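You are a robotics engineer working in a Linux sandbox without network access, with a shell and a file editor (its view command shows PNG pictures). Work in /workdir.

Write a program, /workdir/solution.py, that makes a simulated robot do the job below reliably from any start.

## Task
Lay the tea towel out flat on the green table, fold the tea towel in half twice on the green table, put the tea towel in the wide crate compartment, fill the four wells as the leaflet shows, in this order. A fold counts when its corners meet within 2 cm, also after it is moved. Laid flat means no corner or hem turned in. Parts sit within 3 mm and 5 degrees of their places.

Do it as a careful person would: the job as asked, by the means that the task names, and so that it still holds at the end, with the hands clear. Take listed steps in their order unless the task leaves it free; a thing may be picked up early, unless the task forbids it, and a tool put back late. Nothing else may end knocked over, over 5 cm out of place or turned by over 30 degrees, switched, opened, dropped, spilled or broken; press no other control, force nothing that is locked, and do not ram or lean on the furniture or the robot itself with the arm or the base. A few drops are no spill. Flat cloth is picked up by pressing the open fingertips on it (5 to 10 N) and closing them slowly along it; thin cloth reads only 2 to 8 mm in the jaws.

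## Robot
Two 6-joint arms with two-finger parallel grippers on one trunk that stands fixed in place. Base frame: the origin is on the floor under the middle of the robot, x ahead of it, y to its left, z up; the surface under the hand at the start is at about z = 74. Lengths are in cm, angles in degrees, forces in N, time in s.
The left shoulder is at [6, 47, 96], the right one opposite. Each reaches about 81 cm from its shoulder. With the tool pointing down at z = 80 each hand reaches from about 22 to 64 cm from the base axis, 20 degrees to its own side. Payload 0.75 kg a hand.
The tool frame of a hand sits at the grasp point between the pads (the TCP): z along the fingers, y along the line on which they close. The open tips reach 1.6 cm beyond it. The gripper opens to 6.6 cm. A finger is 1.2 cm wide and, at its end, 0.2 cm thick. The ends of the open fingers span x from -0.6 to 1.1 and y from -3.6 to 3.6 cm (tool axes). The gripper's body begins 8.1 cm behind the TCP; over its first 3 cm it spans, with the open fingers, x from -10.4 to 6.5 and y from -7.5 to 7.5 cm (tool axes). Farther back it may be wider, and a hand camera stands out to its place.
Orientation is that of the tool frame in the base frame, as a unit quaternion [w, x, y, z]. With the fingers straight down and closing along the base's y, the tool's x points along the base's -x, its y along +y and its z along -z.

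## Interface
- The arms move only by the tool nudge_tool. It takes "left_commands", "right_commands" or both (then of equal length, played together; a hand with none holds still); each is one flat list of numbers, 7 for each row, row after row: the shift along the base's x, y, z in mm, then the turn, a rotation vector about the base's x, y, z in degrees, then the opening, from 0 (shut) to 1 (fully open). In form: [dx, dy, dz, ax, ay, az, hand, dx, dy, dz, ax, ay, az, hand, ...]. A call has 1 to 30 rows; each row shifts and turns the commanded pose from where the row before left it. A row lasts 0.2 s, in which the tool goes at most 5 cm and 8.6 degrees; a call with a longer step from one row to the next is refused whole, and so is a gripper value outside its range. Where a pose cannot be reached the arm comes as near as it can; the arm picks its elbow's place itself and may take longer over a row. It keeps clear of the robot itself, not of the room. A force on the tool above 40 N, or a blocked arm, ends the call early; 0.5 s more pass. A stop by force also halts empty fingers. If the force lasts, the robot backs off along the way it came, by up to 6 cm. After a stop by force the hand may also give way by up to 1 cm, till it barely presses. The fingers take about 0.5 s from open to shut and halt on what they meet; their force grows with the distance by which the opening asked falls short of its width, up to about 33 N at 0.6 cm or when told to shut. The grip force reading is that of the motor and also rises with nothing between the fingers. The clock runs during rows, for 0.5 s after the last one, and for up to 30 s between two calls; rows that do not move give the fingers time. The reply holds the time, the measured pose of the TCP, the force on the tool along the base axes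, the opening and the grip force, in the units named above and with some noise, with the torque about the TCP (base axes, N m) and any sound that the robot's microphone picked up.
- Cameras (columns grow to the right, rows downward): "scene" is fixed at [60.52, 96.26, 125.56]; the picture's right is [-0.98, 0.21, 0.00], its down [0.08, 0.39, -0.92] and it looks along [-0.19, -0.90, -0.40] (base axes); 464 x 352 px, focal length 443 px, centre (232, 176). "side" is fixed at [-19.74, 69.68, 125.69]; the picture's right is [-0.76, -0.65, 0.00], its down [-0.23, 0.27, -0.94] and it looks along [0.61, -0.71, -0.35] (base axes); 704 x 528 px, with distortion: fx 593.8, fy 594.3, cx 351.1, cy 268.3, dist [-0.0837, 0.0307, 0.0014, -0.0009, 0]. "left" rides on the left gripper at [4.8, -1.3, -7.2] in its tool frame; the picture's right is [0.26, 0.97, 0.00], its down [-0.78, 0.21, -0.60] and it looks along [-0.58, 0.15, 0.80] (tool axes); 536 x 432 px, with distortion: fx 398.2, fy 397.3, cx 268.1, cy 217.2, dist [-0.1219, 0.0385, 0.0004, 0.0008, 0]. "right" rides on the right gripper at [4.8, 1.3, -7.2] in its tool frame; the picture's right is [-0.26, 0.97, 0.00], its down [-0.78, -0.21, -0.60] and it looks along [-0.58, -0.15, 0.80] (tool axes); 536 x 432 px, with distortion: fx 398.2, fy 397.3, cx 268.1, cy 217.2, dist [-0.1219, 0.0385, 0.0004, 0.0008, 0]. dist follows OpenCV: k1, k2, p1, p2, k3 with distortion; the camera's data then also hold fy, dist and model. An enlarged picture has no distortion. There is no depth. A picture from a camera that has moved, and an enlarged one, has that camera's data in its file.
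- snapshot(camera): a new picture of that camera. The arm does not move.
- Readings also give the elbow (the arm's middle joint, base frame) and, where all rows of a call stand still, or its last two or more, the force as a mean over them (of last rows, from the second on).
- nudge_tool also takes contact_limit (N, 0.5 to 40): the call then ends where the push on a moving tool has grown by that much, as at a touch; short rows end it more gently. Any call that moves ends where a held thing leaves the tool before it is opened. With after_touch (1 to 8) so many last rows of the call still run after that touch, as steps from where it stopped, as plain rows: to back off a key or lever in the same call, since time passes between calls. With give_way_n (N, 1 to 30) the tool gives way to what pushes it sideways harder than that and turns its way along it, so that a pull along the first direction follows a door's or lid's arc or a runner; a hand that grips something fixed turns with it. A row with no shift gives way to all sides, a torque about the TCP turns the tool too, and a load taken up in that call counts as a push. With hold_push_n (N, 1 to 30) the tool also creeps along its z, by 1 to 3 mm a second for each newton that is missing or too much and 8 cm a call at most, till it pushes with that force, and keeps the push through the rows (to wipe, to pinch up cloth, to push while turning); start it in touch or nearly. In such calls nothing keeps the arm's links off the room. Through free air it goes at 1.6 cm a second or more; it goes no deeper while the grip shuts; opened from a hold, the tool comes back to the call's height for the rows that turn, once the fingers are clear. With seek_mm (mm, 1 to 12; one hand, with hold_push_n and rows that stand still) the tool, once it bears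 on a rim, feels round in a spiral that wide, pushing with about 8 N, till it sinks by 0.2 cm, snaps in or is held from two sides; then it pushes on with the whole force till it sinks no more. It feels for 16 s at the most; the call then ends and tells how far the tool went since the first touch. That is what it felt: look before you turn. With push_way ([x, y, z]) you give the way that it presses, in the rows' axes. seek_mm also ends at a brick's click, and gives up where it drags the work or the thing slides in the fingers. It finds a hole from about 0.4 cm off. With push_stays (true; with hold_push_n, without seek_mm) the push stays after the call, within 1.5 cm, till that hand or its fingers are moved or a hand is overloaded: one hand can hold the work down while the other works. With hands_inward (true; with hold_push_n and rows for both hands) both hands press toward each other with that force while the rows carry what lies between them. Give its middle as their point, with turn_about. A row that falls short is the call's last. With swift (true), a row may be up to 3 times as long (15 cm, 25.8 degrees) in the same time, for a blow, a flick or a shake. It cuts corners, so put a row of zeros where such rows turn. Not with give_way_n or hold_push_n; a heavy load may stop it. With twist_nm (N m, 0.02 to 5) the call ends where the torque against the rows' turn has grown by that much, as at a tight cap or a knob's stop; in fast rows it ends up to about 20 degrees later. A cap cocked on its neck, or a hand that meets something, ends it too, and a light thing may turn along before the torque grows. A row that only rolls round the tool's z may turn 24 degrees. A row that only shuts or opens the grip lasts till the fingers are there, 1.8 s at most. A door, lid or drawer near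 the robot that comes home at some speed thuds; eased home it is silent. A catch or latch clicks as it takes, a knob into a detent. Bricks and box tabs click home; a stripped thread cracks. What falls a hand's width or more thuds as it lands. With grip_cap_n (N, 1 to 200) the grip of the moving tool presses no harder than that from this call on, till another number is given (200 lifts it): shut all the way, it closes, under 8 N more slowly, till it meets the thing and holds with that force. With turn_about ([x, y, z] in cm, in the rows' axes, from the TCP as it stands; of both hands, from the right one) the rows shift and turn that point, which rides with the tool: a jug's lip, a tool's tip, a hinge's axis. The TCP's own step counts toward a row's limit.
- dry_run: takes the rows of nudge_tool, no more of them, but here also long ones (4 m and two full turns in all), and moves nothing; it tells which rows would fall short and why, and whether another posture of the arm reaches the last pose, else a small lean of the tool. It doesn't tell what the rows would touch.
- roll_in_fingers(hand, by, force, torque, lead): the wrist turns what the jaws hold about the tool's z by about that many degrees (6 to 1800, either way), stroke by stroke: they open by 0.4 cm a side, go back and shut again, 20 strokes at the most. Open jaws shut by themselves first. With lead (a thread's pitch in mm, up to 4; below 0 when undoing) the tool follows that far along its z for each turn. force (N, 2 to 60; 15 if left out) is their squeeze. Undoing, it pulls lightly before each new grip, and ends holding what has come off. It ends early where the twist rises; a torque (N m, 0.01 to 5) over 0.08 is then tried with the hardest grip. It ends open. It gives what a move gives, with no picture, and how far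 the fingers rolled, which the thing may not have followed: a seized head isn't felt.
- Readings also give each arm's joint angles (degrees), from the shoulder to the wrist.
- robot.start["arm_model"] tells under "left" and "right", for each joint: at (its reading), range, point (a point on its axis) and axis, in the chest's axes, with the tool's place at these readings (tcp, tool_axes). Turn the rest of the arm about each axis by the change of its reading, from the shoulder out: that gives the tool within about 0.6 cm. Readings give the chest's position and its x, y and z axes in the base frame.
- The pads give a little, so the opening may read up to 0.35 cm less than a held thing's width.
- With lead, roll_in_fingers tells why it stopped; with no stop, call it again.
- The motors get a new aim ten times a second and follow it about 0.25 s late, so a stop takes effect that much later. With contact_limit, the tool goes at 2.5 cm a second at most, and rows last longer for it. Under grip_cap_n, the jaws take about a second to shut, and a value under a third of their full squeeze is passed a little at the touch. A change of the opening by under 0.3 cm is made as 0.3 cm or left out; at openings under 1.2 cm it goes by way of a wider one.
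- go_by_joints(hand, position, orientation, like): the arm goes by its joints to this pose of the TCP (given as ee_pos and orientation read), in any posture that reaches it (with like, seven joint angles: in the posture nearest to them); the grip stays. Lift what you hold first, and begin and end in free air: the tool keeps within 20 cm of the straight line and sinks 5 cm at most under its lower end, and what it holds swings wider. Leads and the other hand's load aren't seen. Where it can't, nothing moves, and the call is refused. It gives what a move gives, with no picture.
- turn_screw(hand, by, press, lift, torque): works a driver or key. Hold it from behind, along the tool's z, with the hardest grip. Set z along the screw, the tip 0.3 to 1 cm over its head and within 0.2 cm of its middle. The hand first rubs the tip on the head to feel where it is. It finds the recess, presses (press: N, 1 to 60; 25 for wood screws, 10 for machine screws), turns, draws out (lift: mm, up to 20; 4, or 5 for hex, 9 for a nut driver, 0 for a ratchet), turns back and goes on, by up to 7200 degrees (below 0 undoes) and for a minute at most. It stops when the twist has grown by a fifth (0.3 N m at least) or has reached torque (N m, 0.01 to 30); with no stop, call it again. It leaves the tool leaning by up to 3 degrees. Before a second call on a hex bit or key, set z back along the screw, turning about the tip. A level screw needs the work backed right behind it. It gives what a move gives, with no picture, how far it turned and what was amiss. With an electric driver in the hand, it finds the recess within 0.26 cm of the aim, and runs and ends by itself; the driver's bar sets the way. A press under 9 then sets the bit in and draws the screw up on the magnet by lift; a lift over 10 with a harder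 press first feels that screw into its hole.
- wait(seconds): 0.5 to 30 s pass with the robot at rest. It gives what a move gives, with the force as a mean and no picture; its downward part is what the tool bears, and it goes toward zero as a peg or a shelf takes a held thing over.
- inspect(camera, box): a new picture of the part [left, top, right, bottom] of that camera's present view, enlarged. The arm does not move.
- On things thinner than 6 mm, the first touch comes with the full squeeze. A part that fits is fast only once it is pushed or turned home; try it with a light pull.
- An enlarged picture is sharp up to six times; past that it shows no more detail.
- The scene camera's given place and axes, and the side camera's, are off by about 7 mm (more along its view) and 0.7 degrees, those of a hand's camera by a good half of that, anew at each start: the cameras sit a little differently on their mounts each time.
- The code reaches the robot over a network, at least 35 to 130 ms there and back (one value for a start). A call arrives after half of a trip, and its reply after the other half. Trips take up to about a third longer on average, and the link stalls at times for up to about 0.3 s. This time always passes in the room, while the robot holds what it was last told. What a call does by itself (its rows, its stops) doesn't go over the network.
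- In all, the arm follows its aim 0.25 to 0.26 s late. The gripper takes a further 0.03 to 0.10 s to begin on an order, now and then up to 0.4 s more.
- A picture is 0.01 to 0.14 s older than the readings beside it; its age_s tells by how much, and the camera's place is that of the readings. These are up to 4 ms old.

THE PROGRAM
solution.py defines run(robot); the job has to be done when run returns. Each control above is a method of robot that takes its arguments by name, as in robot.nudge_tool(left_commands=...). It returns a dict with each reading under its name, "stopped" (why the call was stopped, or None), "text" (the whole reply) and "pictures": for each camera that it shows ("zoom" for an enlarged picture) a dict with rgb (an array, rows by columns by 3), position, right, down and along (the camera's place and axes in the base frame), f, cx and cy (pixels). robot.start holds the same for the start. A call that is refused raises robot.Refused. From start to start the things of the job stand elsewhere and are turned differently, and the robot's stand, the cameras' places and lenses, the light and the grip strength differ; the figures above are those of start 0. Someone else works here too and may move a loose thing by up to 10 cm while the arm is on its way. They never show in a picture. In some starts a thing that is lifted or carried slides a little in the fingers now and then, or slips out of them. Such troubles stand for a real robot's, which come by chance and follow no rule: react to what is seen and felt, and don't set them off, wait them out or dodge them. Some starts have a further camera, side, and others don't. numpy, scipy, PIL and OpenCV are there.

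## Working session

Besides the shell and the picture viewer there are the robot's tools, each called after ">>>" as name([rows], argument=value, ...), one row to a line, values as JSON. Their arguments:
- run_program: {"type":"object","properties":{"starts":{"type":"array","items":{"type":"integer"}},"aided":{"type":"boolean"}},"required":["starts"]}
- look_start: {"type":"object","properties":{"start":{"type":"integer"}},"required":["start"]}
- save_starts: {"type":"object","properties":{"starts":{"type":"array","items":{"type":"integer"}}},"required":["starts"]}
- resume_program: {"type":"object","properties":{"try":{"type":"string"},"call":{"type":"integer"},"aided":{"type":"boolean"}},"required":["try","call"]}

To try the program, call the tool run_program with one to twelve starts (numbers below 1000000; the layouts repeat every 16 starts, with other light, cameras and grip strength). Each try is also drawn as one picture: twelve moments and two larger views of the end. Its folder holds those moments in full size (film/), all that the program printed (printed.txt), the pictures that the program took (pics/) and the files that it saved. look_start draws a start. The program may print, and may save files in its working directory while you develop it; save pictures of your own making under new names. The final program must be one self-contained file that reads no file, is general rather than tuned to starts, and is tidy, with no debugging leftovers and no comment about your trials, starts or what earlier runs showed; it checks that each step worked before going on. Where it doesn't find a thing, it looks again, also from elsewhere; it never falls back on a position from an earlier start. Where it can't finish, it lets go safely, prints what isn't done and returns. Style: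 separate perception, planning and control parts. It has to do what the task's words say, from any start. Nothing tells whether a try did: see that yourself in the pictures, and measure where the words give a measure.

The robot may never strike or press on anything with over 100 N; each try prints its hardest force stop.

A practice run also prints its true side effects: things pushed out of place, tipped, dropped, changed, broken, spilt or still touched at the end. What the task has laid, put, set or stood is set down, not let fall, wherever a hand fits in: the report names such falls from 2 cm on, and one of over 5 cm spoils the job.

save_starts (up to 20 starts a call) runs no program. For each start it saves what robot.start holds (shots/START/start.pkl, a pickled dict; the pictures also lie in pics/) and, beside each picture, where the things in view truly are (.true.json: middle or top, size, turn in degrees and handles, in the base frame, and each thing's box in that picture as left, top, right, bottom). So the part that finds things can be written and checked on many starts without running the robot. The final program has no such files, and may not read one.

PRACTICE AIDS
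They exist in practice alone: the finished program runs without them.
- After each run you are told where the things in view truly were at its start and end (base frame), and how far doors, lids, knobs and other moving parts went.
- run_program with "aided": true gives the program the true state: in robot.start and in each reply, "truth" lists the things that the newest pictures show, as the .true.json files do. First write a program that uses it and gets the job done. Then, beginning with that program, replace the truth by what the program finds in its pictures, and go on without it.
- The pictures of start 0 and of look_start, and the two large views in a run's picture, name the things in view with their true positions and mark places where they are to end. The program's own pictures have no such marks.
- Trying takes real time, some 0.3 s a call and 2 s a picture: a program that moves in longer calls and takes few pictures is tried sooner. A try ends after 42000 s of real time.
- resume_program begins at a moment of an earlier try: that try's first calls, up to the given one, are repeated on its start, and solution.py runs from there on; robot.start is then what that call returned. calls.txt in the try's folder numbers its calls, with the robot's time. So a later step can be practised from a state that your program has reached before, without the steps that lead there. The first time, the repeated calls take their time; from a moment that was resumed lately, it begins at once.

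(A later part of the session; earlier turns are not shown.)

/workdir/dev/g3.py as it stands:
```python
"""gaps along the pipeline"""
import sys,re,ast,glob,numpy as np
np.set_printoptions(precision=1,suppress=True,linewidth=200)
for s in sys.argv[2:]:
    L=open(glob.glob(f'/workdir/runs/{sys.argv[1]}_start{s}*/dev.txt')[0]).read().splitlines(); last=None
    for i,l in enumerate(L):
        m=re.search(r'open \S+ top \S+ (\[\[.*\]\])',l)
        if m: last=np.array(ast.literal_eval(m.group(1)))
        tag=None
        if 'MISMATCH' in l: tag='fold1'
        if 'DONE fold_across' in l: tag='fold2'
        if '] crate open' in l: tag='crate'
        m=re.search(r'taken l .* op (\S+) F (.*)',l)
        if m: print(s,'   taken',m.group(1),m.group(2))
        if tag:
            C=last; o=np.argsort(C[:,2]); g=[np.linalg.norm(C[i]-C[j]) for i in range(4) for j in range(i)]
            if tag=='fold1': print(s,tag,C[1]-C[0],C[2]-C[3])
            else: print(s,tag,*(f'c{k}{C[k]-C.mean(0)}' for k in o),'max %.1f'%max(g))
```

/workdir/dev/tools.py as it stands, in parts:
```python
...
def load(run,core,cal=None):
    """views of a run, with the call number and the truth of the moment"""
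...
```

>>> run_program(starts=[176,177,178,180,181,182,184,185,187,189,190,191], aided=true)

```text
start 176: the program ran to its end; ended at 141 s after 102 calls; force stops 2, the hardest at 40 N; side effects: gs towel is still touched; picture: runs/028_start176/film.png
truly, at the start (base frame, cm): tea towel middle [50.5, -1.8, 75.9], its own corners [[42.8, 6.0, 74.1], [51.4, 5.0, 74.1], [61.1, 6.0, 74.1], [52.5, -19.1, 74.2]], 28% lying open; green table top [54.9, -14.0, 74.0], turned 90.0 degrees; wide crate compartment top [42.0, -40.5, 74.5], turned -90.0 degrees; candle tin middle [71.5, 28.7, 76.8], turned -127.0 degrees; wax melt bar middle [50.0, 11.7, 77.7], turned -149.0 degrees; blue matchbox middle [51.9, 35.8, 76.8], turned 110.0 degrees; small oil bottle middle [39.9, 23.8, 77.8], turned 53.0 degrees; gift crate middle [42.0, -44.0, 75.8], turned -90.0 degrees
truly, at the end (base frame, cm): tea towel middle [47.2, -10.1, 95.9], its own corners [[46.8, -12.2, 74.7], [37.7, -5.6, 76.2], [43.9, -7.9, 113.4], [56.0, -8.6, 114.3]], 9% lying open; green table top [54.9, -14.0, 74.0], turned 90.0 degrees; wide crate compartment top [42.0, -40.5, 74.5], turned -90.0 degrees; candle tin middle [71.5, 28.7, 76.8], turned -127.0 degrees; wax melt bar middle [60.9, 37.3, 77.7], turned 165.0 degrees; blue matchbox middle [54.2, 41.4, 76.8], turned -179.0 degrees; small oil bottle middle [54.1, 33.5, 77.8], turned 68.0 degrees
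Stopped: the left hand cannot reach [ 42.  -9. 115.]. Not done: lay the towel flat, fold it twice, put it in the crate, put the candle tin in its well, put the wax melt bar in its well, put the matchbox in its well, put the oil bottle in its well.

start 177: the program ran to its end; ended at 714 s after 500 calls; force stops 0; side effects: none; picture: runs/028_start177/film.png
truly, at the start (base frame, cm): tea towel middle [45.1, -7.6, 75.8], its own corners [[36.3, -1.5, 74.1], [44.1, -1.4, 74.1], [51.6, 3.2, 74.1], [53.2, -23.7, 74.2]], 29% lying open; green table top [54.9, -19.0, 74.0], turned 90.0 degrees; wide crate compartment top [42.0, -45.5, 74.5], turned -90.0 degrees; candle tin middle [57.5, 0.9, 76.8], turned 67.0 degrees; wax melt bar middle [54.2, 16.1, 77.7], turned 75.0 degrees; blue matchbox middle [39.7, 16.6, 76.8], turned -89.0 degrees; small oil bottle middle [34.4, 24.8, 77.8], turned -76.0 degrees; gift crate middle [42.0, -49.0, 75.8], turned -90.0 degrees; leaflet middle [70.7, -44.4, 87.3], turned -80.0 degrees
truly, at the end (base frame, cm): tea towel middle [40.9, -45.6, 74.8], its own corners [[30.6, -53.1, 75.6], [30.6, -53.3, 75.3], [30.0, -53.3, 74.6], [30.1, -53.0, 74.6]], 26% lying open; green table top [54.9, -19.0, 74.0], turned 90.0 degrees; wide crate compartment top [41.2, -44.9, 74.5], turned -90.0 degrees; candle tin middle [50.8, -58.9, 78.2], turned -109.0 degrees; wax melt bar middle [43.8, -59.0, 79.1], turned -90.0 degrees; blue matchbox middle [37.8, -59.0, 78.2], turned 90.0 degrees; small oil bottle middle [31.5, -58.9, 79.2], turned 180.0 degrees; gift crate middle [41.2, -48.4, 75.8], turned -90.0 degrees; leaflet middle [70.7, -44.4, 87.3], turned -80.0 degrees

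start 178: the program ran to its end; ended at 904 s after 703 calls; force stops 0; side effects: none; picture: runs/028_start178/film.png
truly, at the start (base frame, cm): tea towel middle [40.2, 4.6, 76.0], its own corners [[38.1, 15.3, 74.1], [43.4, 9.9, 74.1], [56.4, 0.1, 76.7], [33.0, -10.7, 74.3]], 27% lying open; green table top [55.0, -4.0, 74.0], turned 90.0 degrees; wide crate compartment top [42.0, -30.5, 74.5], turned -90.0 degrees; candle tin middle [48.5, 20.4, 76.8], turned 151.0 degrees; wax melt bar middle [69.0, 23.9, 77.7], turned 103.0 degrees; blue matchbox middle [47.5, 49.8, 76.8], turned 152.0 degrees; small oil bottle middle [30.1, 22.2, 77.8], turned -166.0 degrees; gift crate middle [42.0, -34.0, 75.8], turned -90.0 degrees
truly, at the end (base frame, cm): tea towel middle [41.0, -31.2, 74.8], its own corners [[29.9, -38.1, 75.0], [29.9, -38.4, 74.9], [30.2, -38.5, 74.7], [30.3, -37.9, 74.6]], 26% lying open; green table top [55.0, -4.0, 74.0], turned 90.0 degrees; wide crate compartment top [40.5, -30.0, 74.5], turned -89.0 degrees; candle tin middle [50.4, -43.9, 78.2], turned -12.0 degrees; wax melt bar middle [43.4, -44.0, 79.1], turned -90.0 degrees; blue matchbox middle [37.2, -44.1, 78.2], turned 92.0 degrees; small oil bottle middle [63.2, 44.2, 77.8], turned -134.0 degrees; gift crate middle [40.6, -33.5, 75.8], turned -89.0 degrees; leaflet middle [72.6, -39.8, 87.3], turned -85.0 degrees
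le "solution.py", line 2332, in g
    if before: before(self, *a)
               ~~~~~~^^^^^^^^^^
  File "solution.py", line 2438, in check
    if TAP.t > limit: raise KeyboardInterrupt
                      ^^^^^^^^^^^^^^^^^^^^^^^
KeyboardInterrupt

start 180: the program ran to its end; ended at 775 s after 550 calls; force stops 1, the hardest at 40 N; side effects: none; picture: runs/028_start180/film.png
truly, at the start (base frame, cm): tea towel middle [43.8, -0.6, 75.9], its own corners [[40.7, 9.6, 74.1], [47.0, 5.1, 74.1], [60.6, -2.6, 74.1], [37.7, -12.9, 74.1]], 26% lying open; green table top [55.0, -14.0, 74.0], turned 90.0 degrees; wide crate compartment top [42.0, -40.5, 74.5], turned -90.0 degrees; candle tin middle [64.4, 16.4, 76.8], turned -4.0 degrees; wax melt bar middle [56.0, 16.8, 77.7], turned 164.0 degrees; blue matchbox middle [50.8, 38.8, 76.8], turned 65.0 degrees; small oil bottle middle [30.1, 7.4, 77.8], turned 166.0 degrees
truly, at the end (base frame, cm): tea towel middle [42.0, -41.0, 74.9], its own corners [[30.8, -47.6, 75.1], [30.9, -48.3, 74.8], [30.7, -48.0, 74.8], [30.6, -47.2, 74.6]], 26% lying open; green table top [55.0, -14.0, 74.0], turned 90.0 degrees; wide crate compartment top [42.0, -40.4, 74.5], turned -91.0 degrees; candle tin middle [51.4, -54.7, 78.2], turned -140.0 degrees; wax melt bar middle [44.5, -54.6, 79.1], turned -91.0 degrees; blue matchbox middle [38.3, -54.5, 78.2], turned -90.0 degrees; small oil bottle middle [32.0, -54.4, 79.2], turned 40.0 degrees; gift crate middle [42.0, -43.9, 75.8], turned -91.0 degrees; leaflet middle [71.5, -48.3, 87.3], turned -78.0 degrees

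start 181: the program ran to its end; ended at 724 s after 498 calls; force stops 0; side effects: none; picture: runs/028_start181/film.png
truly, at the start (base frame, cm): tea towel middle [46.6, 11.8, 75.9], its own corners [[38.0, 18.8, 74.1], [46.6, 19.0, 74.1], [59.8, 20.1, 76.7], [50.5, -5.8, 74.1]], 28% lying open; green table top [54.9, -4.0, 74.0], turned 90.0 degrees; wide crate compartment top [42.0, -30.5, 74.5], turned -90.0 degrees; candle tin middle [59.0, 48.4, 76.8], turned -82.0 degrees; wax melt bar middle [28.0, 35.3, 77.7], turned -161.0 degrees; blue matchbox middle [40.6, 21.9, 76.8], turned -156.0 degrees; small oil bottle middle [34.4, 40.6, 77.8], turned -174.0 degrees
truly, at the end (base frame, cm): tea towel middle [41.2, -31.4, 74.8], its own corners [[30.4, -38.5, 75.0], [30.6, -38.8, 74.9], [29.9, -39.0, 74.8], [30.3, -38.6, 74.6]], 27% lying open; green table top [54.9, -4.0, 74.0], turned 90.0 degrees; wide crate compartment top [41.1, -30.3, 74.5], turned -89.0 degrees; candle tin middle [51.1, -44.2, 78.2], turned 174.0 degrees; wax melt bar middle [44.0, -44.4, 79.1], turned 91.0 degrees; blue matchbox middle [37.8, -44.5, 78.2], turned 92.0 degrees; small oil bottle middle [31.5, -44.6, 79.2], turned 80.0 degrees; gift crate middle [41.2, -33.8, 75.8], turned -89.0 degrees; leaflet middle [73.3, -38.4, 87.3], turned -97.0 degrees

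start 182: the program ran to its end; ended at 776 s after 510 calls; force stops 0; side effects: none; picture: runs/028_start182/film.png
truly, at the start (base frame, cm): tea towel middle [41.2, -7.4, 76.1], its own corners [[38.7, 3.1, 74.1], [44.6, -3.3, 74.1], [57.5, -8.8, 74.1], [32.8, -22.5, 74.1]], 29% lying open; green table top [55.0, -14.0, 74.0], turned 90.0 degrees; wide crate compartment top [42.0, -40.5, 74.5], turned -90.0 degrees; candle tin middle [32.9, 11.3, 76.8], turned 174.0 degrees; wax melt bar middle [48.1, 15.2, 77.7], turned 45.0 degrees; blue matchbox middle [60.3, 23.0, 76.8], turned -25.0 degrees; small oil bottle middle [54.2, 32.2, 77.8], turned -123.0 degrees; gift crate middle [42.0, -44.0, 75.8], turned -90.0 degrees; leaflet middle [72.0, -43.4, 87.3], turned -94.0 degrees
truly, at the end (base frame, cm): tea towel middle [41.5, -42.0, 75.1], its own corners [[30.1, -48.0, 75.2], [30.8, -48.2, 75.1], [29.9, -48.3, 75.0], [30.4, -48.0, 74.6]], 25% lying open; green table top [55.0, -14.0, 74.0], turned 90.0 degrees; wide crate compartment top [41.2, -40.0, 74.5], turned -89.0 degrees; candle tin middle [51.1, -54.0, 78.2], turned 96.0 degrees; wax melt bar middle [44.1, -54.0, 79.1], turned 91.0 degrees; blue matchbox middle [38.0, -54.2, 78.2], turned 92.0 degrees; small oil bottle middle [31.7, -54.3, 79.2], turned 112.0 degrees; gift crate middle [41.3, -43.5, 75.8], turned -89.0 degrees; leaflet middle [72.0, -43.4, 87.3], turned -94.0 degrees

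start 184: the program ran to its end; ended at 789 s after 557 calls; force stops 0; side effects: none; picture: runs/028_start184/film.png
truly, at the start (base frame, cm): tea towel middle [48.6, -6.6, 75.7], its own corners [[40.3, 0.0, 74.1], [48.1, -0.4, 74.1], [61.2, 1.8, 76.7], [50.5, -23.8, 74.2]], 28% lying open; green table top [60.0, -19.0, 74.0], turned 90.0 degrees; wide crate compartment top [47.0, -45.5, 74.5], turned -90.0 degrees; candle tin middle [47.1, 8.4, 76.8], turned -145.0 degrees; wax melt bar middle [55.4, 18.1, 77.7], turned -61.0 degrees; blue matchbox middle [30.5, 5.1, 76.8], turned 28.0 degrees; small oil bottle middle [57.6, 25.7, 77.8], turned -165.0 degrees
truly, at the end (base frame, cm): tea towel middle [46.8, -46.4, 74.9], its own corners [[35.4, -52.6, 75.0], [35.7, -53.0, 74.9], [35.2, -53.0, 74.8], [35.6, -52.9, 74.6]], 26% lying open; green table top [60.0, -19.0, 74.0], turned 90.0 degrees; wide crate compartment top [46.4, -44.6, 74.5], turned -90.0 degrees; candle tin middle [56.1, -58.6, 78.2], turned 81.0 degrees; wax melt bar middle [49.0, -58.7, 79.1], turned 90.0 degrees; blue matchbox middle [42.9, -58.7, 78.2], turned -89.0 degrees; small oil bottle middle [36.7, -58.8, 79.2], turned 81.0 degrees; gift crate middle [46.4, -48.1, 75.8], turned -90.0 degrees

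start 185: the program ran to its end; ended at 785 s after 524 calls; force stops 0; side effects: none; picture: runs/028_start185/film.png
truly, at the start (base frame, cm): tea towel middle [44.6, -1.0, 75.9], its own corners [[40.7, 9.1, 74.1], [46.8, 5.4, 74.1], [59.8, 1.9, 74.1], [38.5, -13.9, 74.1]], 25% lying open; green table top [54.9, -14.0, 74.0], turned 90.0 degrees; wide crate compartment top [42.0, -40.5, 74.5], turned -90.0 degrees; candle tin middle [51.6, 21.7, 76.8], turned -177.0 degrees; wax melt bar middle [44.8, 36.0, 77.7], turned 108.0 degrees; blue matchbox middle [31.3, 6.9, 76.8], turned 66.0 degrees; small oil bottle middle [27.1, 30.3, 77.8], turned 178.0 degrees
truly, at the end (base frame, cm): tea towel middle [41.2, -41.7, 74.9], its own corners [[30.0, -48.0, 75.1], [30.7, -48.3, 75.0], [29.6, -48.2, 75.0], [29.9, -47.5, 74.6]], 26% lying open; green table top [54.9, -14.0, 74.0], turned 90.0 degrees; wide crate compartment top [41.4, -39.9, 74.5], turned -90.0 degrees; candle tin middle [51.0, -54.0, 78.2], turned -52.0 degrees; wax melt bar middle [44.1, -54.0, 79.1], turned -91.0 degrees; blue matchbox middle [37.9, -54.1, 78.2], turned -90.0 degrees; small oil bottle middle [31.6, -54.0, 79.2], turned 102.0 degrees; gift crate middle [41.4, -43.4, 75.8], turned -90.0 degrees; leaflet middle [71.6, -34.4, 87.3], turned -88.0 degrees

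start 187: the program ran to its end; ended at 809 s after 523 calls; force stops 0; side effects: none; picture: runs/028_start187/film.png
truly, at the start (base frame, cm): tea towel middle [44.9, -1.6, 75.9], its own corners [[39.0, 8.3, 74.1], [46.6, 3.1, 74.1], [61.6, 2.0, 74.1], [45.6, -18.2, 74.2]], 28% lying open; green table top [55.0, -14.0, 74.0], turned 90.0 degrees; wide crate compartment top [42.0, -40.5, 74.5], turned -90.0 degrees; candle tin middle [68.4, 16.6, 76.8], turned 47.0 degrees; wax melt bar middle [49.0, 26.2, 77.7], turned -43.0 degrees; blue matchbox middle [38.2, 23.4, 76.8], turned 172.0 degrees; small oil bottle middle [23.5, 27.4, 77.8], turned 97.0 degrees
truly, at the end (base frame, cm): tea towel middle [41.2, -41.1, 74.9], its own corners [[30.1, -48.0, 75.0], [30.1, -48.5, 74.8], [30.4, -48.2, 74.6], [30.1, -47.4, 74.6]], 26% lying open; green table top [55.0, -14.0, 74.0], turned 90.0 degrees; wide crate compartment top [40.9, -39.9, 74.5], turned -89.0 degrees; candle tin middle [51.0, -53.7, 78.2], turned 35.0 degrees; wax melt bar middle [43.8, -53.9, 79.1], turned 91.0 degrees; blue matchbox middle [37.7, -54.1, 78.2], turned -89.0 degrees; small oil bottle middle [31.4, -54.2, 79.2], turned 89.0 degrees; gift crate middle [41.0, -43.4, 75.8], turned -89.0 degrees

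start 189: the program ran to its end; ended at 666 s after 471 calls; force stops 0; side effects: none; picture: runs/028_start189/film.png
truly, at the start (base frame, cm): tea towel middle [49.9, -14.3, 75.9], its own corners [[42.2, -5.7, 74.1], [50.3, -7.8, 74.1], [63.3, -6.8, 74.2], [51.3, -31.2, 74.2]], 29% lying open; green table top [59.9, -19.0, 74.0], turned 90.0 degrees; wide crate compartment top [47.0, -45.5, 74.5], turned -90.0 degrees; candle tin middle [60.8, 4.1, 76.8], turned 57.0 degrees; wax melt bar middle [50.7, 18.4, 77.7], turned 163.0 degrees; blue matchbox middle [30.3, 14.5, 76.8], turned 159.0 degrees; small oil bottle middle [43.6, 35.8, 77.8], turned 35.0 degrees; gift crate middle [47.0, -49.0, 75.8], turned -90.0 degrees
truly, at the end (base frame, cm): tea towel middle [43.2, -3.0, 74.2], its own corners [[58.6, -26.1, 74.1], [27.3, -25.6, 74.1], [27.6, 20.1, 74.2], [54.4, 15.7, 74.2]], 100% lying open; green table top [59.9, -19.0, 74.0], turned 90.0 degrees; wide crate compartment top [47.0, -45.5, 74.5], turned -90.0 degrees; candle tin middle [65.1, 25.2, 76.8], turned 57.0 degrees; wax melt bar middle [55.5, 28.4, 77.7], turned 165.0 degrees; blue matchbox middle [62.0, 32.2, 76.8], turned 179.0 degrees; small oil bottle middle [55.3, 36.3, 77.8], turned 35.0 degrees
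le "solution.py", line 2332, in g
    if before: before(self, *a)
               ~~~~~~^^^^^^^^^^
  File "solution.py", line 2438, in check
    if TAP.t > limit: raise KeyboardInterrupt
                      ^^^^^^^^^^^^^^^^^^^^^^^
KeyboardInterrupt

start 190: the program ran to its end; ended at 837 s after 618 calls; force stops 0; side effects: none; picture: runs/028_start190/film.png
truly, at the start (base frame, cm): tea towel middle [46.5, -15.2, 76.1], its own corners [[42.3, -4.9, 74.1], [49.4, -10.0, 74.1], [59.2, -13.0, 76.9], [40.0, -28.4, 74.2]], 25% lying open; green table top [55.0, -24.0, 74.0], turned 90.0 degrees; wide crate compartment top [42.0, -50.5, 74.5], turned -90.0 degrees; candle tin middle [41.5, 27.8, 76.8], turned 133.0 degrees; wax melt bar middle [37.9, 5.7, 77.7], turned -30.0 degrees; blue matchbox middle [49.1, 9.1, 76.8], turned -135.0 degrees; small oil bottle middle [28.9, 15.4, 77.8], turned -178.0 degrees
truly, at the end (base frame, cm): tea towel middle [41.8, -50.9, 74.9], its own corners [[30.8, -57.4, 75.4], [31.3, -58.2, 75.4], [30.7, -58.4, 75.4], [30.4, -57.6, 74.6]], 26% lying open; green table top [55.0, -24.0, 74.0], turned 90.0 degrees; wide crate compartment top [41.6, -50.2, 74.5], turned -90.0 degrees; candle tin middle [51.3, -64.3, 78.2], turned 34.0 degrees; wax melt bar middle [44.2, -64.3, 79.1], turned 90.0 degrees; blue matchbox middle [58.7, 25.3, 76.8], turned -119.0 degrees; small oil bottle middle [63.9, 31.6, 77.8], turned -120.0 degrees; gift crate middle [41.6, -53.7, 75.8], turned -90.0 degrees; leaflet middle [67.7, -57.9, 87.3], turned -89.0 degrees
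le "solution.py", line 2332, in g
    if before: before(self, *a)
               ~~~~~~^^^^^^^^^^
  File "solution.py", line 2438, in check
    if TAP.t > limit: raise KeyboardInterrupt
                      ^^^^^^^^^^^^^^^^^^^^^^^
KeyboardInterrupt

start 191: the program ran to its end; ended at 732 s after 492 calls; force stops 0; side effects: none; picture: runs/028_start191/film.png
truly, at the start (base frame, cm): tea towel middle [45.0, -0.8, 76.0], its own corners [[33.0, 2.9, 74.1], [43.7, 3.4, 74.1], [57.9, 8.6, 76.3], [47.9, -17.4, 74.1]], 29% lying open; green table top [54.9, -14.0, 74.0], turned 90.0 degrees; wide crate compartment top [42.0, -40.5, 74.5], turned -90.0 degrees; candle tin middle [54.8, 38.6, 76.8], turned -136.0 degrees; wax melt bar middle [32.0, 26.9, 77.7], turned 94.0 degrees; blue matchbox middle [32.5, 8.1, 76.8], turned -162.0 degrees; small oil bottle middle [50.0, 15.7, 77.8], turned -163.0 degrees; gift crate middle [42.0, -44.0, 75.8], turned -90.0 degrees
truly, at the end (base frame, cm): tea towel middle [41.7, -41.9, 75.2], its own corners [[30.1, -47.5, 75.4], [30.2, -47.8, 75.4], [30.4, -47.5, 74.6], [30.1, -46.4, 74.6]], 24% lying open; green table top [54.9, -14.0, 74.0], turned 90.0 degrees; wide crate compartment top [41.3, -39.9, 74.5], turned -90.0 degrees; candle tin middle [50.9, -53.9, 78.2], turned 67.0 degrees; wax melt bar middle [43.8, -54.0, 79.1], turned -90.0 degrees; blue matchbox middle [37.8, -53.9, 78.2], turned -90.0 degrees; small oil bottle middle [31.5, -53.9, 79.2], turned 89.0 degrees; gift crate middle [41.3, -43.4, 75.8], turned -90.0 degrees
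```

>>> resume_program(try="027_start161", call=266, aided=true)

```text
start 161: the program ran to its end; ended at 398 s after 19 calls; force stops 0; side effects: none; picture: runs/029_start161/film.png
truly, at the start (base frame, cm): tea towel middle [45.1, -7.5, 75.8], its own corners [[36.3, -1.5, 74.1], [44.1, -1.3, 74.1], [51.6, 3.2, 74.1], [53.2, -23.7, 74.2]], 29% lying open; green table top [55.0, -19.0, 74.0], turned 90.0 degrees; wide crate compartment top [42.0, -45.5, 74.5], turned -90.0 degrees; candle tin middle [57.5, 0.9, 76.8], turned 67.0 degrees; wax melt bar middle [54.2, 16.2, 77.7], turned 75.0 degrees; blue matchbox middle [39.7, 16.7, 76.8], turned -89.0 degrees; small oil bottle middle [34.3, 24.8, 77.8], turned -76.0 degrees; gift crate middle [42.0, -49.0, 75.8], turned -90.0 degrees
truly, at the end (base frame, cm): tea towel middle [44.0, -2.7, 74.1], its own corners [[59.4, -25.4, 74.1], [31.4, -22.4, 74.3], [28.3, 20.0, 74.7], [59.7, 20.2, 74.1]], 99% lying open; green table top [55.0, -19.0, 74.0], turned 90.0 degrees; wide crate compartment top [42.0, -45.5, 74.5], turned -90.0 degrees; candle tin middle [64.2, 25.2, 76.8], turned 61.0 degrees; wax melt bar middle [53.9, 28.6, 77.7], turned 150.0 degrees; blue matchbox middle [60.4, 32.6, 76.8], turned 1.0 degrees; small oil bottle middle [54.2, 36.7, 77.8], turned -48.0 degrees; leaflet middle [71.3, -44.9, 87.3], turned -81.0 degrees; gift crate middle [42.0, -49.0, 75.8], turned -90.0 degrees
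in experiment
    hem = max(((l, h) for l, h in towel.hems() if h.long and h.side < 0), key=lambda o: o[0])[1]
          ~~~^^^^^^^^^^^^^^^^^^^^^^^^^^^^^^^^^^^^^^^^^^^^^^^^^^^^^^^^^^^^^^^^^^^^^^^^^^^^^^^^
ValueError: max() iterable argument is empty
```

```bash
cd /workdir/dev; python3 g3.py 028 177 178 180 181 182 184 185 187 190 191 2>&1 | cut -c1-220; cd ../runs; for s in 176 177 178 180 181 182 184 185 187 189 190 191; do echo "== $s: $(grep -E 'STAGE (flatten|fold_len|fold_ac|pack)|STAGE fill_well candle' 028_start$s/dev.txt | sed -E 's/\[[0-9]+ ([0-9]+)s [0-9]+r\] STAGE ([a-z_]+).*/\2@\1/' | tr '\n' ' ')"; grep -E "FAILURE|NOTE|REGRIP" 028_start$s/dev.txt | cut -c1-170 | head -8; done
```

```text
177 fold1 [-0.4  0.3  0.1] [-0.1 -0.1  0.2]
177    taken 0.23 [-0.7  0.3 -0.2]
177 fold2 c0[ 0.2 -0.2 -0.4] c1[-0.2  0.1 -0.3] c2[-0.1  0.1  0.3] c3[0.  0.2 0.5] max 1.0
177    taken 0.4 [-0.1  1.6  4.2]
177 crate c3[-0.2  0.2 -0.5] c2[-0.4 -0.1 -0.5] c1[ 0.2 -0.1  0.3] c0[0.4 0.1 0.6] max 1.3
178 fold1 [-0.4  0.4  0.1] [-0.6  0.1  0. ]
178    taken 0.25 [3.8 2.8 0.1]
178 fold2 c0[ 0.1 -0.8 -0.3] c1[-0.3 -0.2 -0.1] c2[-0.2  0.2  0.2] c3[0.3 0.8 0.3] max 1.6
178    taken 0.4 [ 2.3  4.5 -0.9]
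178 crate c3[ 0.2  0.3 -0.2] c2[ 0.1 -0.2 -0.1] c1[-0.1 -0.2  0.1] c0[-0.2  0.1  0.2] max 0.7
180 fold1 [-0.4  0.7  0.7] [-1.  -0.4  0. ]
180    taken 0.24 [1.6 1.8 0.5]
180 fold2 c0[ 0.  -0.3 -0.2] c1[-0.5 -0.1 -0.2] c2[-0.2  0.2  0.1] c3[0.6 0.2 0.3] max 1.2
180    taken 0.41 [ 0.7  2.1 -0.3]
180 crate c3[-0.1  0.6 -0.2] c1[ 0.1 -0.5 -0. ] c2[-0.1 -0.2 -0. ] c0[0.1 0.1 0.3] max 1.2
181 fold1 [-0.5  0.5  0.1] [-0.5  0.4  0.2]
181    taken 0.22 [ 2.6  3.4 -0.3]
181 fold2 c0[ 0.3 -0.3 -0.2] c1[-0.1  0.1 -0.1] c2[-0.4 -0.2  0. ] c3[0.  0.4 0.2] max 0.9
181    taken 0.41 [-0.1  1.8  0.3]
181 crate c3[ 0.   0.1 -0.2] c2[-0.4 -0.2 -0. ] c1[ 0.3 -0.1  0.1] c0[0.1 0.2 0.2] max 0.7
182 fold1 [-0.2  1.1  0.1] [-0.5  0.5  0.7]
182    taken 0.26 [ 2.9  2.1 -0.7]
182 fold2 c0[ 0.  -0.7 -0.1] c1[-0.2  0.3 -0.1] c2[-0.2 -0.3 -0. ] c3[0.3 0.6 0.3] max 1.4
182    taken 0.46 [ 1.1  1.7 -0.2]
182 crate c3[ 0.1  0.1 -0.4] c1[ 0.5 -0.1  0.1] c2[-0.4 -0.2  0.1] c0[-0.2  0.1  0.2] max 0.9
184 fold1 [-0.4  0.5  0.1] [-0.3  0.   0.5]
184    taken 0.25 [-0.6 -0.6  0.5]
184 fold2 c0[ 0.1 -0.4 -0.2] c1[-0.3  0.1 -0.1] c2[-0.  -0.2  0. ] c3[0.2 0.6 0.2] max 1.1
184    taken 0.47 [1.  0.7 3.7]
184 crate c3[ 0.2 -0.  -0.2] c2[-0.3 -0.1 -0. ] c1[ 0.2 -0.1  0.1] c0[-0.   0.3  0.2] max 0.5
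185 fold1 [-0.3  1.1  0.2] [-0.5  0.4  0.4]
185    taken 0.23 [ 1.3  1.2 -0.1]
185 fold2 c0[-0.  -0.6 -0.2] c1[-0.3  0.5 -0.1] c2[-0.  -0.3 -0. ] c3[0.5 0.4 0.3] max 1.2
185    taken 0.4 [1.4 1.9 0.3]
185 crate c3[-0.2  0.4 -0.3] c1[ 0.7 -0.2  0.1] c2[-0.4 -0.2  0.1] c0[-0.  -0.1  0.2] max 1.2
187 fold1 [-0.4  0.2  0. ] [-0.7 -0.4  0. ]
187    taken 0.26 [ 2.4  3.3 -0.6]
187 fold2 c0[-0.1 -0.5 -0.3] c1[-0.6 -0.3 -0.3] c2[0.1 0.4 0.2] c3[0.6 0.3 0.3] max 1.5
187    taken 0.41 [-1.1 -0.3  0.3]
187 crate c3[-0.1  0.6 -0.2] c2[ 0.2 -0.2 -0.2] c1[-0.1 -0.5  0. ] c0[-0.1  0.   0.2] max 1.1
190 fold1 [-0.7  0.5  0. ] [-0.3  0.4  0.8]
190    taken 0.24 [0.3 0.4 3.2]
190 fold2 c0[ 0.5 -0.4 -0.2] c1[-0.2  0.1 -0.2] c2[-0.3 -0.1 -0.1] c3[0.  0.3 0.7] max 1.2
190    taken 0.38 [1.2 2.1 1.1]
190 crate c3[-0.4  0.3 -0.6] c0[0.1 0.5 0.2] c1[ 0.5 -0.3  0.2] c2[-0.1 -0.6  0.2] max 1.3
191 fold1 [-0.2  0.2  0.3] [-1.  -0.5  0. ]
191    taken 0.24 [-2.  -1.5 -0.5]
191 fold2 c0[-0.3 -0.4 -0.5] c1[-0.5 -0.2 -0.5] c2[-0.   0.5  0.4] c3[0.9 0.1 0.5] max 1.7
191    taken 0.38 [-1.9 -0.4  0.4]
191 crate c3[-0.1  0.9 -0.4] c2[ 0.2 -0.2 -0.4] c1[-0.  -0.6  0.4] c0[-0.1 -0.2  0.4] max 1.7
== 176: flatten@97 
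[95 131s 563r] NOTE nudge_tool ['stopped: stopped in row 6 (right hand): the held thing left the tool; the commanded pose is now the measured one']
[100 137s 636r] NOTE nudge_tool ['right hand out of reach, approached as far as the arm can: row 21 (row 21: the arm is stretched; short by 1.0 cm and 3.0 degrees)']
[101 139s 658r] NOTE nudge_tool ['stopped: stopped in row 8 (left hand): the force on the tool passed its limit at 40 N (the readings are from after the stop); the ']
[101 139s 658r] FAILURE the towel was lost or caught on its way ['run', 'flatten', 'take_long_hem', 'trail', 'carry']
[102 141s 682r] NOTE nudge_tool ['stopped: stopped in row 8 (left hand): the force on the tool passed its limit at 40 N (the readings are from after the stop); the ']
[102 141s 682r] FAILURE the left hand cannot reach [ 42.  -9. 115.] ['flatten', 'set_down_cloth', 'jaws', 'track']
[102 141s 682r] FAILURE the left hand cannot reach [42. -9. 80.] ['<module>', 'practice', 'main', 'run', 'set_down_cloth', 'move', 'track']
== 177: flatten@118 fold_lengthwise@209 fold_across@245 pack@298 fill_well@440 
== 178: flatten@118 fold_lengthwise@198 fold_across@234 pack@310 fill_well@451 
[483 661s 2946r] FAILURE an item does not go into its well ['fill_well', 'transfer', 'insert']
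[559 745s 3166r] FAILURE an item does not go into its well ['fill_well', 'transfer', 'insert']
[630 824s 3366r] FAILURE an item does not go into its well ['fill_well', 'transfer', 'insert']
== 180: flatten@111 fold_lengthwise@255 fold_across@292 pack@370 fill_well@516 
[140 196s 1185r] NOTE nudge_tool ['stopped: stopped in row 2 (left hand): the force on the tool passed its limit at 40 N (the readings are from after the stop); the ']
== 181: flatten@98 fold_lengthwise@222 fold_across@256 pack@336 fill_well@478 
== 182: flatten@101 fold_lengthwise@254 fold_across@291 pack@354 fill_well@515 
== 184: flatten@100 fold_lengthwise@233 fold_across@264 pack@318 fill_well@460 
[329 465s 2627r] FAILURE the candle tin is not where it was ['fill_well', 'shift', 'transfer', 'pick']
[520 737s 3262r] NOTE nudge_tool ['stopped: stopped in row 4 (right hand): the held thing left the tool; the commanded pose is now the measured one']
[520 737s 3262r] FAILURE an item was lost or caught on its way ['fill_well', 'transfer', 'carry', 'bring']
== 185: flatten@117 fold_lengthwise@268 fold_across@305 pack@366 fill_well@513 
== 187: flatten@123 fold_lengthwise@275 fold_across@312 pack@374 fill_well@534 
[100 151s 578r] NOTE nudge_tool ['stopped: stopped in row 2 (left hand): the held thing left the tool; the commanded pose is now the measured one']
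== 189: flatten@112 
== 190: flatten@153 fold_lengthwise@355 fold_across@386 pack@441 fill_well@617 
[40 50s 176r] NOTE nudge_tool ['stopped: stopped in row 6 (left hand): the held thing left the tool; the commanded pose is now the measured one']
[40 50s 176r] FAILURE an item was lost or caught on its way ['clear_table', 'shift', 'transfer', 'carry', 'bring']
[84 107s 366r] NOTE nudge_tool ['stopped: stopped in row 6 (left hand): the held thing left the tool; the commanded pose is now the measured one']
[84 107s 366r] FAILURE an item was lost or caught on its way ['clear_table', 'shift', 'transfer', 'carry', 'bring']
[129 168s 599r] NOTE nudge_tool ['stopped: stopped in row 6 (left hand): the held thing left the tool; the commanded pose is now the measured one']
[140 182s 766r] FAILURE there is no free way for the hands ['flatten', 'take_long_hem', 'take_trailing_corner', 'pinch', 'travel', 'plan_travel']
[339 464s 2569r] NOTE nudge_tool ['left hand out of reach, approached as far as the arm can: row 22 (row 22: joint 5 at its end (1 is at the shoulder); short by 0.3 ']
[579 773s 3654r] FAILURE an item does not go into its well ['fill_well', 'transfer', 'insert']
== 191: flatten@98 fold_lengthwise@230 fold_across@266 pack@326 fill_well@476 
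```

```bash
cd /workdir/dev; python3 w5.py 028 | cut -c4-170 | grep -E "178|190" | head -50; python3 w5.py 028 | grep -vE "178|190" | cut -c4-170 | awk '{print}' | grep -v -- '->' | head -20
```

```text
_start178 candle off [ 0.22 -0.02] err [ 0.03  0.04  0.05] t0 |[ 0.39  0.03  0.79] dF 13.9
_start178 candle off [ 0.02 -0.02] err [ 0.09  0.06  0.02] t0 |[ 0.09  0.03  0.16] dF  2.7 |[ 0.03  0.02  0.18] dF  3.3 -> 78.2 0
_start178 wax me off [ 0.07 -0.20] err [ 0.10 -0.00  0.01] t1 |[ 0.02  0.19 -0.01] dF  2.0 |[ 0.06  0.19 -0.10] dF  1.0 -> 79.1 0
_start178 matchb off [-0.08 -0.39] err [-0.06  0.10 -0.08] t2 |[ 0.29  0.09  0.49] dF 13.3
_start178 matchb off [-0.08 -0.49] err [ 0.12 -0.17 -0.15] t1 |[ 0.36  0.21  0.41] dF 12.0
_start178 matchb off [-0.08 -0.39] err [-0.07 -0.07 -0.15] t1 |[ 0.21  0.08  0.47] dF 18.0
_start178 matchb off [ 0.52 -0.19] err [ 0.07 -0.05  0.04] t2 |[ 0.35 -0.24  0.78] dF 18.5
_start178 matchb off [ 0.12  0.11] err [ 0.02  0.03  0.02] t2 |[ 0.22 -0.01  0.56] dF 14.9
_start178 matchb off [-0.08 -0.59] err [-0.04 -0.04  0.03] t2 |[ 0.09  0.25  0.47] dF 14.8
_start178 matchb off [ 0.12 -0.39] err [ 0.06 -0.12  0.08] t1 |[ 0.39  0.01  0.70] dF 20.0
_start178 matchb off [-0.48 -0.29] err [-0.21 -0.08 -0.18] t1 |[ 0.12 -0.04  0.45] dF 15.3
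_start178 matchb off [-0.08 -0.49] err [ 0.10  0.11  0.08] t3 |[ 0.15  0.09  0.37] dF 22.2
_start178 matchb off [ 0.12 -0.49] err [-0.06  0.10  0.01] t3 |[-0.10  0.32  0.20] dF 15.4
_start178 matchb off [ 0.42  0.31] err [ 0.20  0.09  0.01] t1 |[-0.10 -0.12  0.26] dF 10.5
_start178 matchb off [ 0.12 -0.69] err [-0.03  0.06  0.02] t1 |[-0.01  0.03  0.44] dF 20.3
_start178 matchb off [-0.18 -0.29] err [-0.00  0.08  0.03] t2 |[ 0.05  0.46  0.25] dF 16.7
_start178 matchb off [-0.38 -0.09] err [-0.11 -0.01 -0.15] t0 |[ 0.33 -0.01  0.69] dF 14.5
_start178 matchb off [-0.08  0.01] err [-0.10  0.06  0.08] t1 |[ 0.32 -0.01  0.80] dF 21.7
_start178 matchb off [ 0.32 -0.09] err [-0.01 -0.02  0.02] t1 |[ 0.07  0.01  0.69] dF 15.1
_start178 matchb off [ 0.02  0.31] err [-0.03  0.03  0.03] t1 |[ 0.39  0.01  0.62] dF 21.9
_start178 matchb off [-0.08 -0.39] err [-0.11  0.09 -0.12] t1 |[ 0.06  0.68  0.35] dF 10.4
_start178 matchb off [-0.18 -0.29] err [ 0.02  0.08 -0.09] t2 |[ 0.20  0.16  0.43] dF 12.0
_start178 matchb off [-0.58 -0.39] err [-0.14 -0.03 -0.13] t2 |[ 0.36  0.09  0.45] dF 11.8
_start178 matchb off [-0.18 -0.19] err [-0.20 -0.03 -0.14] t1 |[ 0.25 -0.03  0.68] dF 18.0
_start178 matchb off [ 0.02 -0.39] err [-0.03  0.04  0.06] t3 |[-0.07  0.21  0.47] dF  9.7
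_start178 matchb off [-0.28 -0.09] err [-0.23 -0.02 -0.06] t2 |[ 0.01  0.17 -0.05] dF  1.4 |[ 0.02  0.17 -0.16] dF  0.6 -> 78.2 0
_start190 candle off [ 0.10 -0.05] err [ 0.07 -0.12  0.08] t3 |[ 0.03 -0.18  0.09] dF  2.0 |[ 0.06 -0.19  0.12] dF  1.4 -> 78.2 0
_start190 wax me off [ 0.25  0.15] err [ 0.05 -0.10  0.02] t3 |[ 0.13 -0.19  0.54] dF  9.1
_start190 wax me off [-0.05  0.35] err [ 0.02  0.12  0.01] t3 |[ 0.26  0.06  0.51] dF  9.6
_start190 wax me off [ 0.25  0.25] err [ 0.05  0.09 -0.08] t1 |[ 0.13 -0.03  0.37] dF 10.7
_start190 wax me off [ 0.65  0.15] err [ 0.17 -0.01  0.05] t0 |[ 0.12 -0.02  0.47] dF 12.5
_start190 wax me off [ 0.25  0.55] err [-0.03  0.08  0.00] t1 |[ 0.09  0.12  0.38] dF 10.4
_start190 wax me off [ 0.15 -0.25] err [-0.00 -0.07  0.26] t1 |[ 0.12 -0.02  0.44] dF 11.1
_start190 wax me off [-0.05 -0.25] err [-0.17 -0.09 -0.08] t1 |[-0.02  0.05 -0.06] dF  2.6 |[-0.08  0.08 -0.02] dF  3.0 -> 79.1 0
_start177 wax me off [-0.35 -0.35] err [-0.27 -0.16 -0.15] t1 |[ 0.05 -0.14  0.62] dF 11.6
_start177 wax me off [-0.55 -0.45] err [-0.22 -0.14 -0.14] t2 |[-0.05 -0.26  0.70] dF 16.6
_start177 wax me off [ 0.05 -0.25] err [ 0.07  0.08  0.00] t2 |[ 0.04  0.11  0.62] dF 11.6
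_start180 candle off [-0.11 -0.08] err [-0.21 -0.08 -0.18] t1 |[ 0.31 -0.01  0.66] dF  6.7
_start180 candle off [-0.41  0.02] err [ 0.03 -0.06  0.01] t1 |[ 0.49 -0.08  0.66] dF  7.2
_start181 wax me off [ 0.07  0.00] err [-0.01  0.15 -0.14] t1 |[ 0.14  0.19  0.40] dF  7.7
_start184 candle off [ 0.10 -0.05] err [-0.04  0.13  0.02] t0 |[ 0.34  0.05  0.57] dF  8.2
_start184 wax me off [ 0.15 -0.15] err [ 0.04  0.09  0.01] t0 |[ 0.15  0.06  0.48] dF 12.5
_start184 matchb off [ 0.10 -0.05] err [ 0.01  0.03 -0.06] t1 |[ 0.17 -0.01  0.48] dF  8.4
_start185 candle off [ 0.00 -0.15] err [ 0.02 -0.07  0.10] t2 |[ 0.18  0.05  0.31] dF 12.2
_start185 matchb off [ 0.10  0.15] err [ 0.03  0.13 -0.15] t1 |[ 0.45 -0.04  0.60] dF 14.2
_start187 matchb off [ 0.22  0.01] err [-0.01  0.03  0.03] t0 |[ 0.10 -0.05  0.51] dF 19.7
```

```bash
cd /workdir/runs; sed -n '/STAGE flatten/,$p' 028_start176/dev.txt | cut -c1-250 | head -40; sed -n 90,103p 028_start176/calls.txt | cut -c1-100
```

```text
[72 97s 337r] STAGE flatten
[75 101s 351r] seen [[52.3, -19.6], [70.8, -7.6], [53.8, 14.7], [37.1, 2.2]] L [28.05 26.58] W [22.09 20.93] rag 10.2 area 380
[77 101s 354r] is open 0.28 top 80.1 [[42.8, 6.0, 74.1], [51.4, 5.0, 74.1], [61.1, 6.0, 74.1], [52.5, -19.1, 74.2]]
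[77 101s 354r] hem short 1 [array([60.88,  5.43]), array([ 52.15, -19.17])] 31.0 pull [-9.62  7.  ]
[80 108s 419r] level {'left': 0.03269220002280804}
[80 108s 419r] pressed l tip [43.1   1.92 74.63] err [0.08 0.05 0.03] op 4.52 F [ 3.5 -3.7  5.1]
[85 116s 476r] seen [[41.0, -14.4], [64.8, -3.3], [50.2, 22.5], [27.4, 10.7]] L [29.6  28.55] W [26.21 25.62] rag 13.9 area 438
[87 116s 478r] is open 0.31 top 79.1 [[33.6, 13.1, 74.1], [42.6, 10.8, 74.1], [58.8, 8.1, 74.1], [41.2, -13.7, 74.2]]
[87 116s 478r] hem short 1 [array([58.7 ,  7.45]), array([ 40.95, -13.92])] 31.25 pull [-4.21 10.  ]
[87 116s 478r] pinch [('l', array([56.03,  2.63]), -4, 27), ('r', array([ 45.25, -10.49]), -76, 0)]
[89 122s 491r] margin 3.6500000000000004
[90 122s 492r] margin 3.4000000000000004
[94 128s 530r] level {'left': 0.15543788004215742, 'right': 0.1697489810872952}
[94 128s 530r] pressed l tip [56.33  5.56 74.63] err [0.08 0.09 0.16] op 4.13 F [-6.9  7.4  9.3]
[94 128s 530r] pressed r tip [ 42.7  -11.11  74.37] err [-0.03  0.01  0.17] op 4.21 F [ 0.8 -0.4 13. ]
[95 131s 563r] NOTE nudge_tool ['stopped: stopped in row 6 (right hand): the held thing left the tool; the commanded pose is now the measured one']
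[96 132s 575r] gathered {'l': 0.23, 'r': 0.23}
[96 132s 575r] pinched l tip [56.99  5.04 78.71] err [ 0.74 -0.43  1.73] op 0.23 F [ 5.9 -6.  -4.2]
[96 132s 575r] pinched r tip [ 43.28 -10.54  77.83] err [0.56 0.57 1.13] op 0.23 F [ 0.3  0.4 -5.2]
[99 132s 581r] pinched open 0.27 top 80.6 [[33.6, 13.1, 74.1], [42.6, 10.8, 74.1], [58.8, 5.4, 79.6], [42.2, -12.1, 77.8]]
[100 137s 636r] NOTE nudge_tool ['right hand out of reach, approached as far as the arm can: row 21 (row 21: the arm is stretched; short by 1.0 cm and 3.0 degrees)']
[101 139s 658r] NOTE nudge_tool ['stopped: stopped in row 8 (left hand): the force on the tool passed its limit at 40 N (the readings are from after the stop); the ']
[101 139s 658r] FAILURE the towel was lost or caught on its way ['run', 'flatten', 'take_long_hem', 'trail', 'carry']
[102 141s 682r] NOTE nudge_tool ['stopped: stopped in row 8 (left hand): the force on the tool passed its limit at 40 N (the readings are from after the stop); the ']
[102 141s 682r] FAILURE the left hand cannot reach [ 42.  -9. 115.] ['flatten', 'set_down_cloth', 'jaws', 'track']
[102 141s 682r] FAILURE the left hand cannot reach [42. -9. 80.] ['<module>', 'practice', 'main', 'run', 'set_down_cloth', 'move', 'track']
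90 122.1 s snapshot
91 123.5 s nudge_tool
92 124.5 s nudge_tool
93 125.5 s nudge_tool
94 127.8 s nudge_tool
95 130.9 s nudge_tool
96 131.9 s nudge_tool
97 132.0 s snapshot
98 132.1 s snapshot
99 132.2 s snapshot
100 137.0 s nudge_tool
101 139.2 s nudge_tool
102 141.2 s nudge_tool
```

```bash
cd /workdir/dev; python3 - <<'EOF'
import pickle,numpy as np
np.set_printoptions(precision=1,suppress=True,linewidth=200)
L=pickle.load(open('/workdir/runs/028_start176/log.pkl','rb'))
for i in (94,95,96,100,101,102):
    n,kw,r=L[i]; print(i,n,len(kw.get('left_commands',[]))//7,r['t'])
    for h in ('left','right'): print('   ',h[0],r[h+'_ee_pos'],r[h+'_joint angles'],r[h+'_force'],r[h+'_opening'])
    if i>=100: print([l for l in r['text'].splitlines() if 'stopp' in l or 'reach' in l])
for i in (100,101):
    print(np.array(L[i][1]['left_commands']).reshape(-1,7)[[0,1,2,3,4,5,6,7,-5,-4,-3,-2,-1]])
print(np.array(L[100][1]['right_commands']).reshape(-1,7)[-6:])
EOF
```

```text
94 nudge_tool 6 127.8
    l [55.96, 5.16, 76.34] [45.9, 63.3, 0.0, 47.1, -26.2, 50.1, 52.8] [-6.9, 7.4, 9.3] 4.13
    r [42.91, -10.94, 75.73] [44.1, 46.8, 0.0, 76.5, 0.7, 55.0, 118.7] [0.8, -0.4, 13.0] 4.21
95 nudge_tool 9 130.9
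    l [56.04, 5.33, 76.36] [45.8, 63.4, 0.0, 46.9, -26.0, 50.5, 52.8] [-7.2, 6.6, 0.9] 0.62
    r [42.84, -10.9, 75.79] [44.1, 46.8, 0.0, 76.4, 1.0, 55.2, 118.5] [-1.0, -0.4, 1.8] 0.7
96 nudge_tool 2 131.9
    l [56.6, 4.76, 80.4] [45.8, 60.1, 0.0, 45.9, -25.4, 52.4, 50.8] [5.9, -6.0, -4.2] 0.23
    r [43.48, -10.33, 79.27] [44.1, 43.8, 0.0, 74.8, 0.7, 58.5, 117.9] [0.3, 0.4, -5.2] 0.23
100 nudge_tool 29 137.0
    l [38.38, -2.86, 120.75] [58.9, 37.1, 0.0, 13.3, -5.7, 87.1, 121.6] [-1.8, 3.4, -1.9] 0.23
    r [55.21, -14.99, 119.35] [32.2, 37.6, 0.0, 13.4, 2.5, 90.7, 6.7] [2.2, 2.0, -0.6] 0.23
['right hand out of reach, approached as far as the arm can: row 21 (row 21: the arm is stretched; short by 1.0 cm and 3.0 degrees)']
101 nudge_tool 10 139.2
    l [34.84, -10.06, 119.24] [64.5, 45.4, 0.0, 5.0, -4.2, 79.5, 143.7] [12.1, -27.1, 25.6] 0.23
    r [54.92, -15.24, 121.37] [32.6, 25.8, 0.0, 33.9, 1.1, 75.7, -19.0] [-13.0, -7.4, -10.4] 0.23
['stopped in row 8 (left hand): the force on the tool passed its limit at 40 N (the readings are from after the stop); the commanded pose is now the measured one']
102 nudge_tool 30 141.2
    l [42.07, -8.74, 114.95] [63.7, 50.3, 0.0, 6.4, -23.1, 75.3, 115.4] [5.5, -9.5, 5.8] 0.23
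    r [53.49, -8.36, 116.01] [32.5, 28.5, 0.0, 42.1, 22.5, 67.1, 3.4] [-3.5, -2.0, -5.6] 0.23
['stopped in row 8 (left hand): the force on the tool passed its limit at 40 N (the readings are from after the stop); the commanded pose is now the measured one']
[[ -0.3   2.2   3.   -0.5   1.2   0.9   0. ]
 [ -1.1   3.9   6.2  -1.    2.5   1.7   0. ]
 [ -2.8   4.6  10.   -1.7   3.9   2.1   0. ]
 [ -6.1   3.9  15.8  -2.3   4.8   2.3   0. ]
 [ -8.3   2.5  19.2  -2.2   3.9   3.    0. ]
 [ -9.9   1.9  21.7  -1.5   2.8   2.9   0. ]
 [-17.6  -1.5  17.7  -0.3   2.3   3.1   0. ]
 [-11.6   1.   24.1  -0.7   0.9   4.2   0. ]
 [ -7.6 -19.   -6.   -4.3   2.6   1.5   0. ]
 [ -7.6 -19.1  -0.5  -5.4   2.3   1.3   0. ]
 [ -5.9 -14.   -0.3  -4.2   1.8   0.7   0. ]
 [ -3.9  -9.1  -0.2  -2.9   1.2   0.4   0. ]
 [ -2.1  -4.4  -0.1  -1.5   0.6   0.2   0. ]]
[[ -4.6   1.2  14.3  -2.3  -0.3   0.4   0. ]
 [ -3.1  -8.1   0.4  -2.2   0.8   0.8   0. ]
 [ -5.2 -11.6   0.4  -3.4   1.3   1.1   0. ]
 [ -7.9 -14.4   0.1  -4.5   2.    1.3   0. ]
 [ -8.3 -14.   -0.4  -4.6   2.2   1.2   0. ]
 [ -8.  -15.   -0.6  -4.9   2.2   1.1   0. ]
 [ -7.7 -16.1  -0.5  -5.3   2.2   1.    0. ]
 [ -5.8 -12.6  -0.2  -4.1   1.7   0.6   0. ]
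 [ -8.  -15.   -0.6  -4.9   2.2   1.1   0. ]
 [ -7.7 -16.1  -0.5  -5.3   2.2   1.    0. ]
 [ -5.8 -12.6  -0.2  -4.1   1.7   0.6   0. ]
 [ -1.3 -14.7 -16.   -1.6   1.7   0.3   0. ]
 [ -2.   -4.3  -0.1  -1.4   0.6   0.1   0. ]]
[[-0.8  0.4  5.1 -3.  -3.3  4.1  0. ]
 [-5.   5.5  1.4 -3.5 -2.7  4.7  0. ]
 [-2.4  0.4 -0.2 -3.7 -2.5  4.1  0. ]
 [-2.2  0.2 -0.2 -2.7 -1.8  3.1  0. ]
 [-1.7  0.  -0.2 -1.8 -1.2  2.   0. ]
 [-0.9  0.  -0.1 -0.9 -0.6  1.   0. ]]
```

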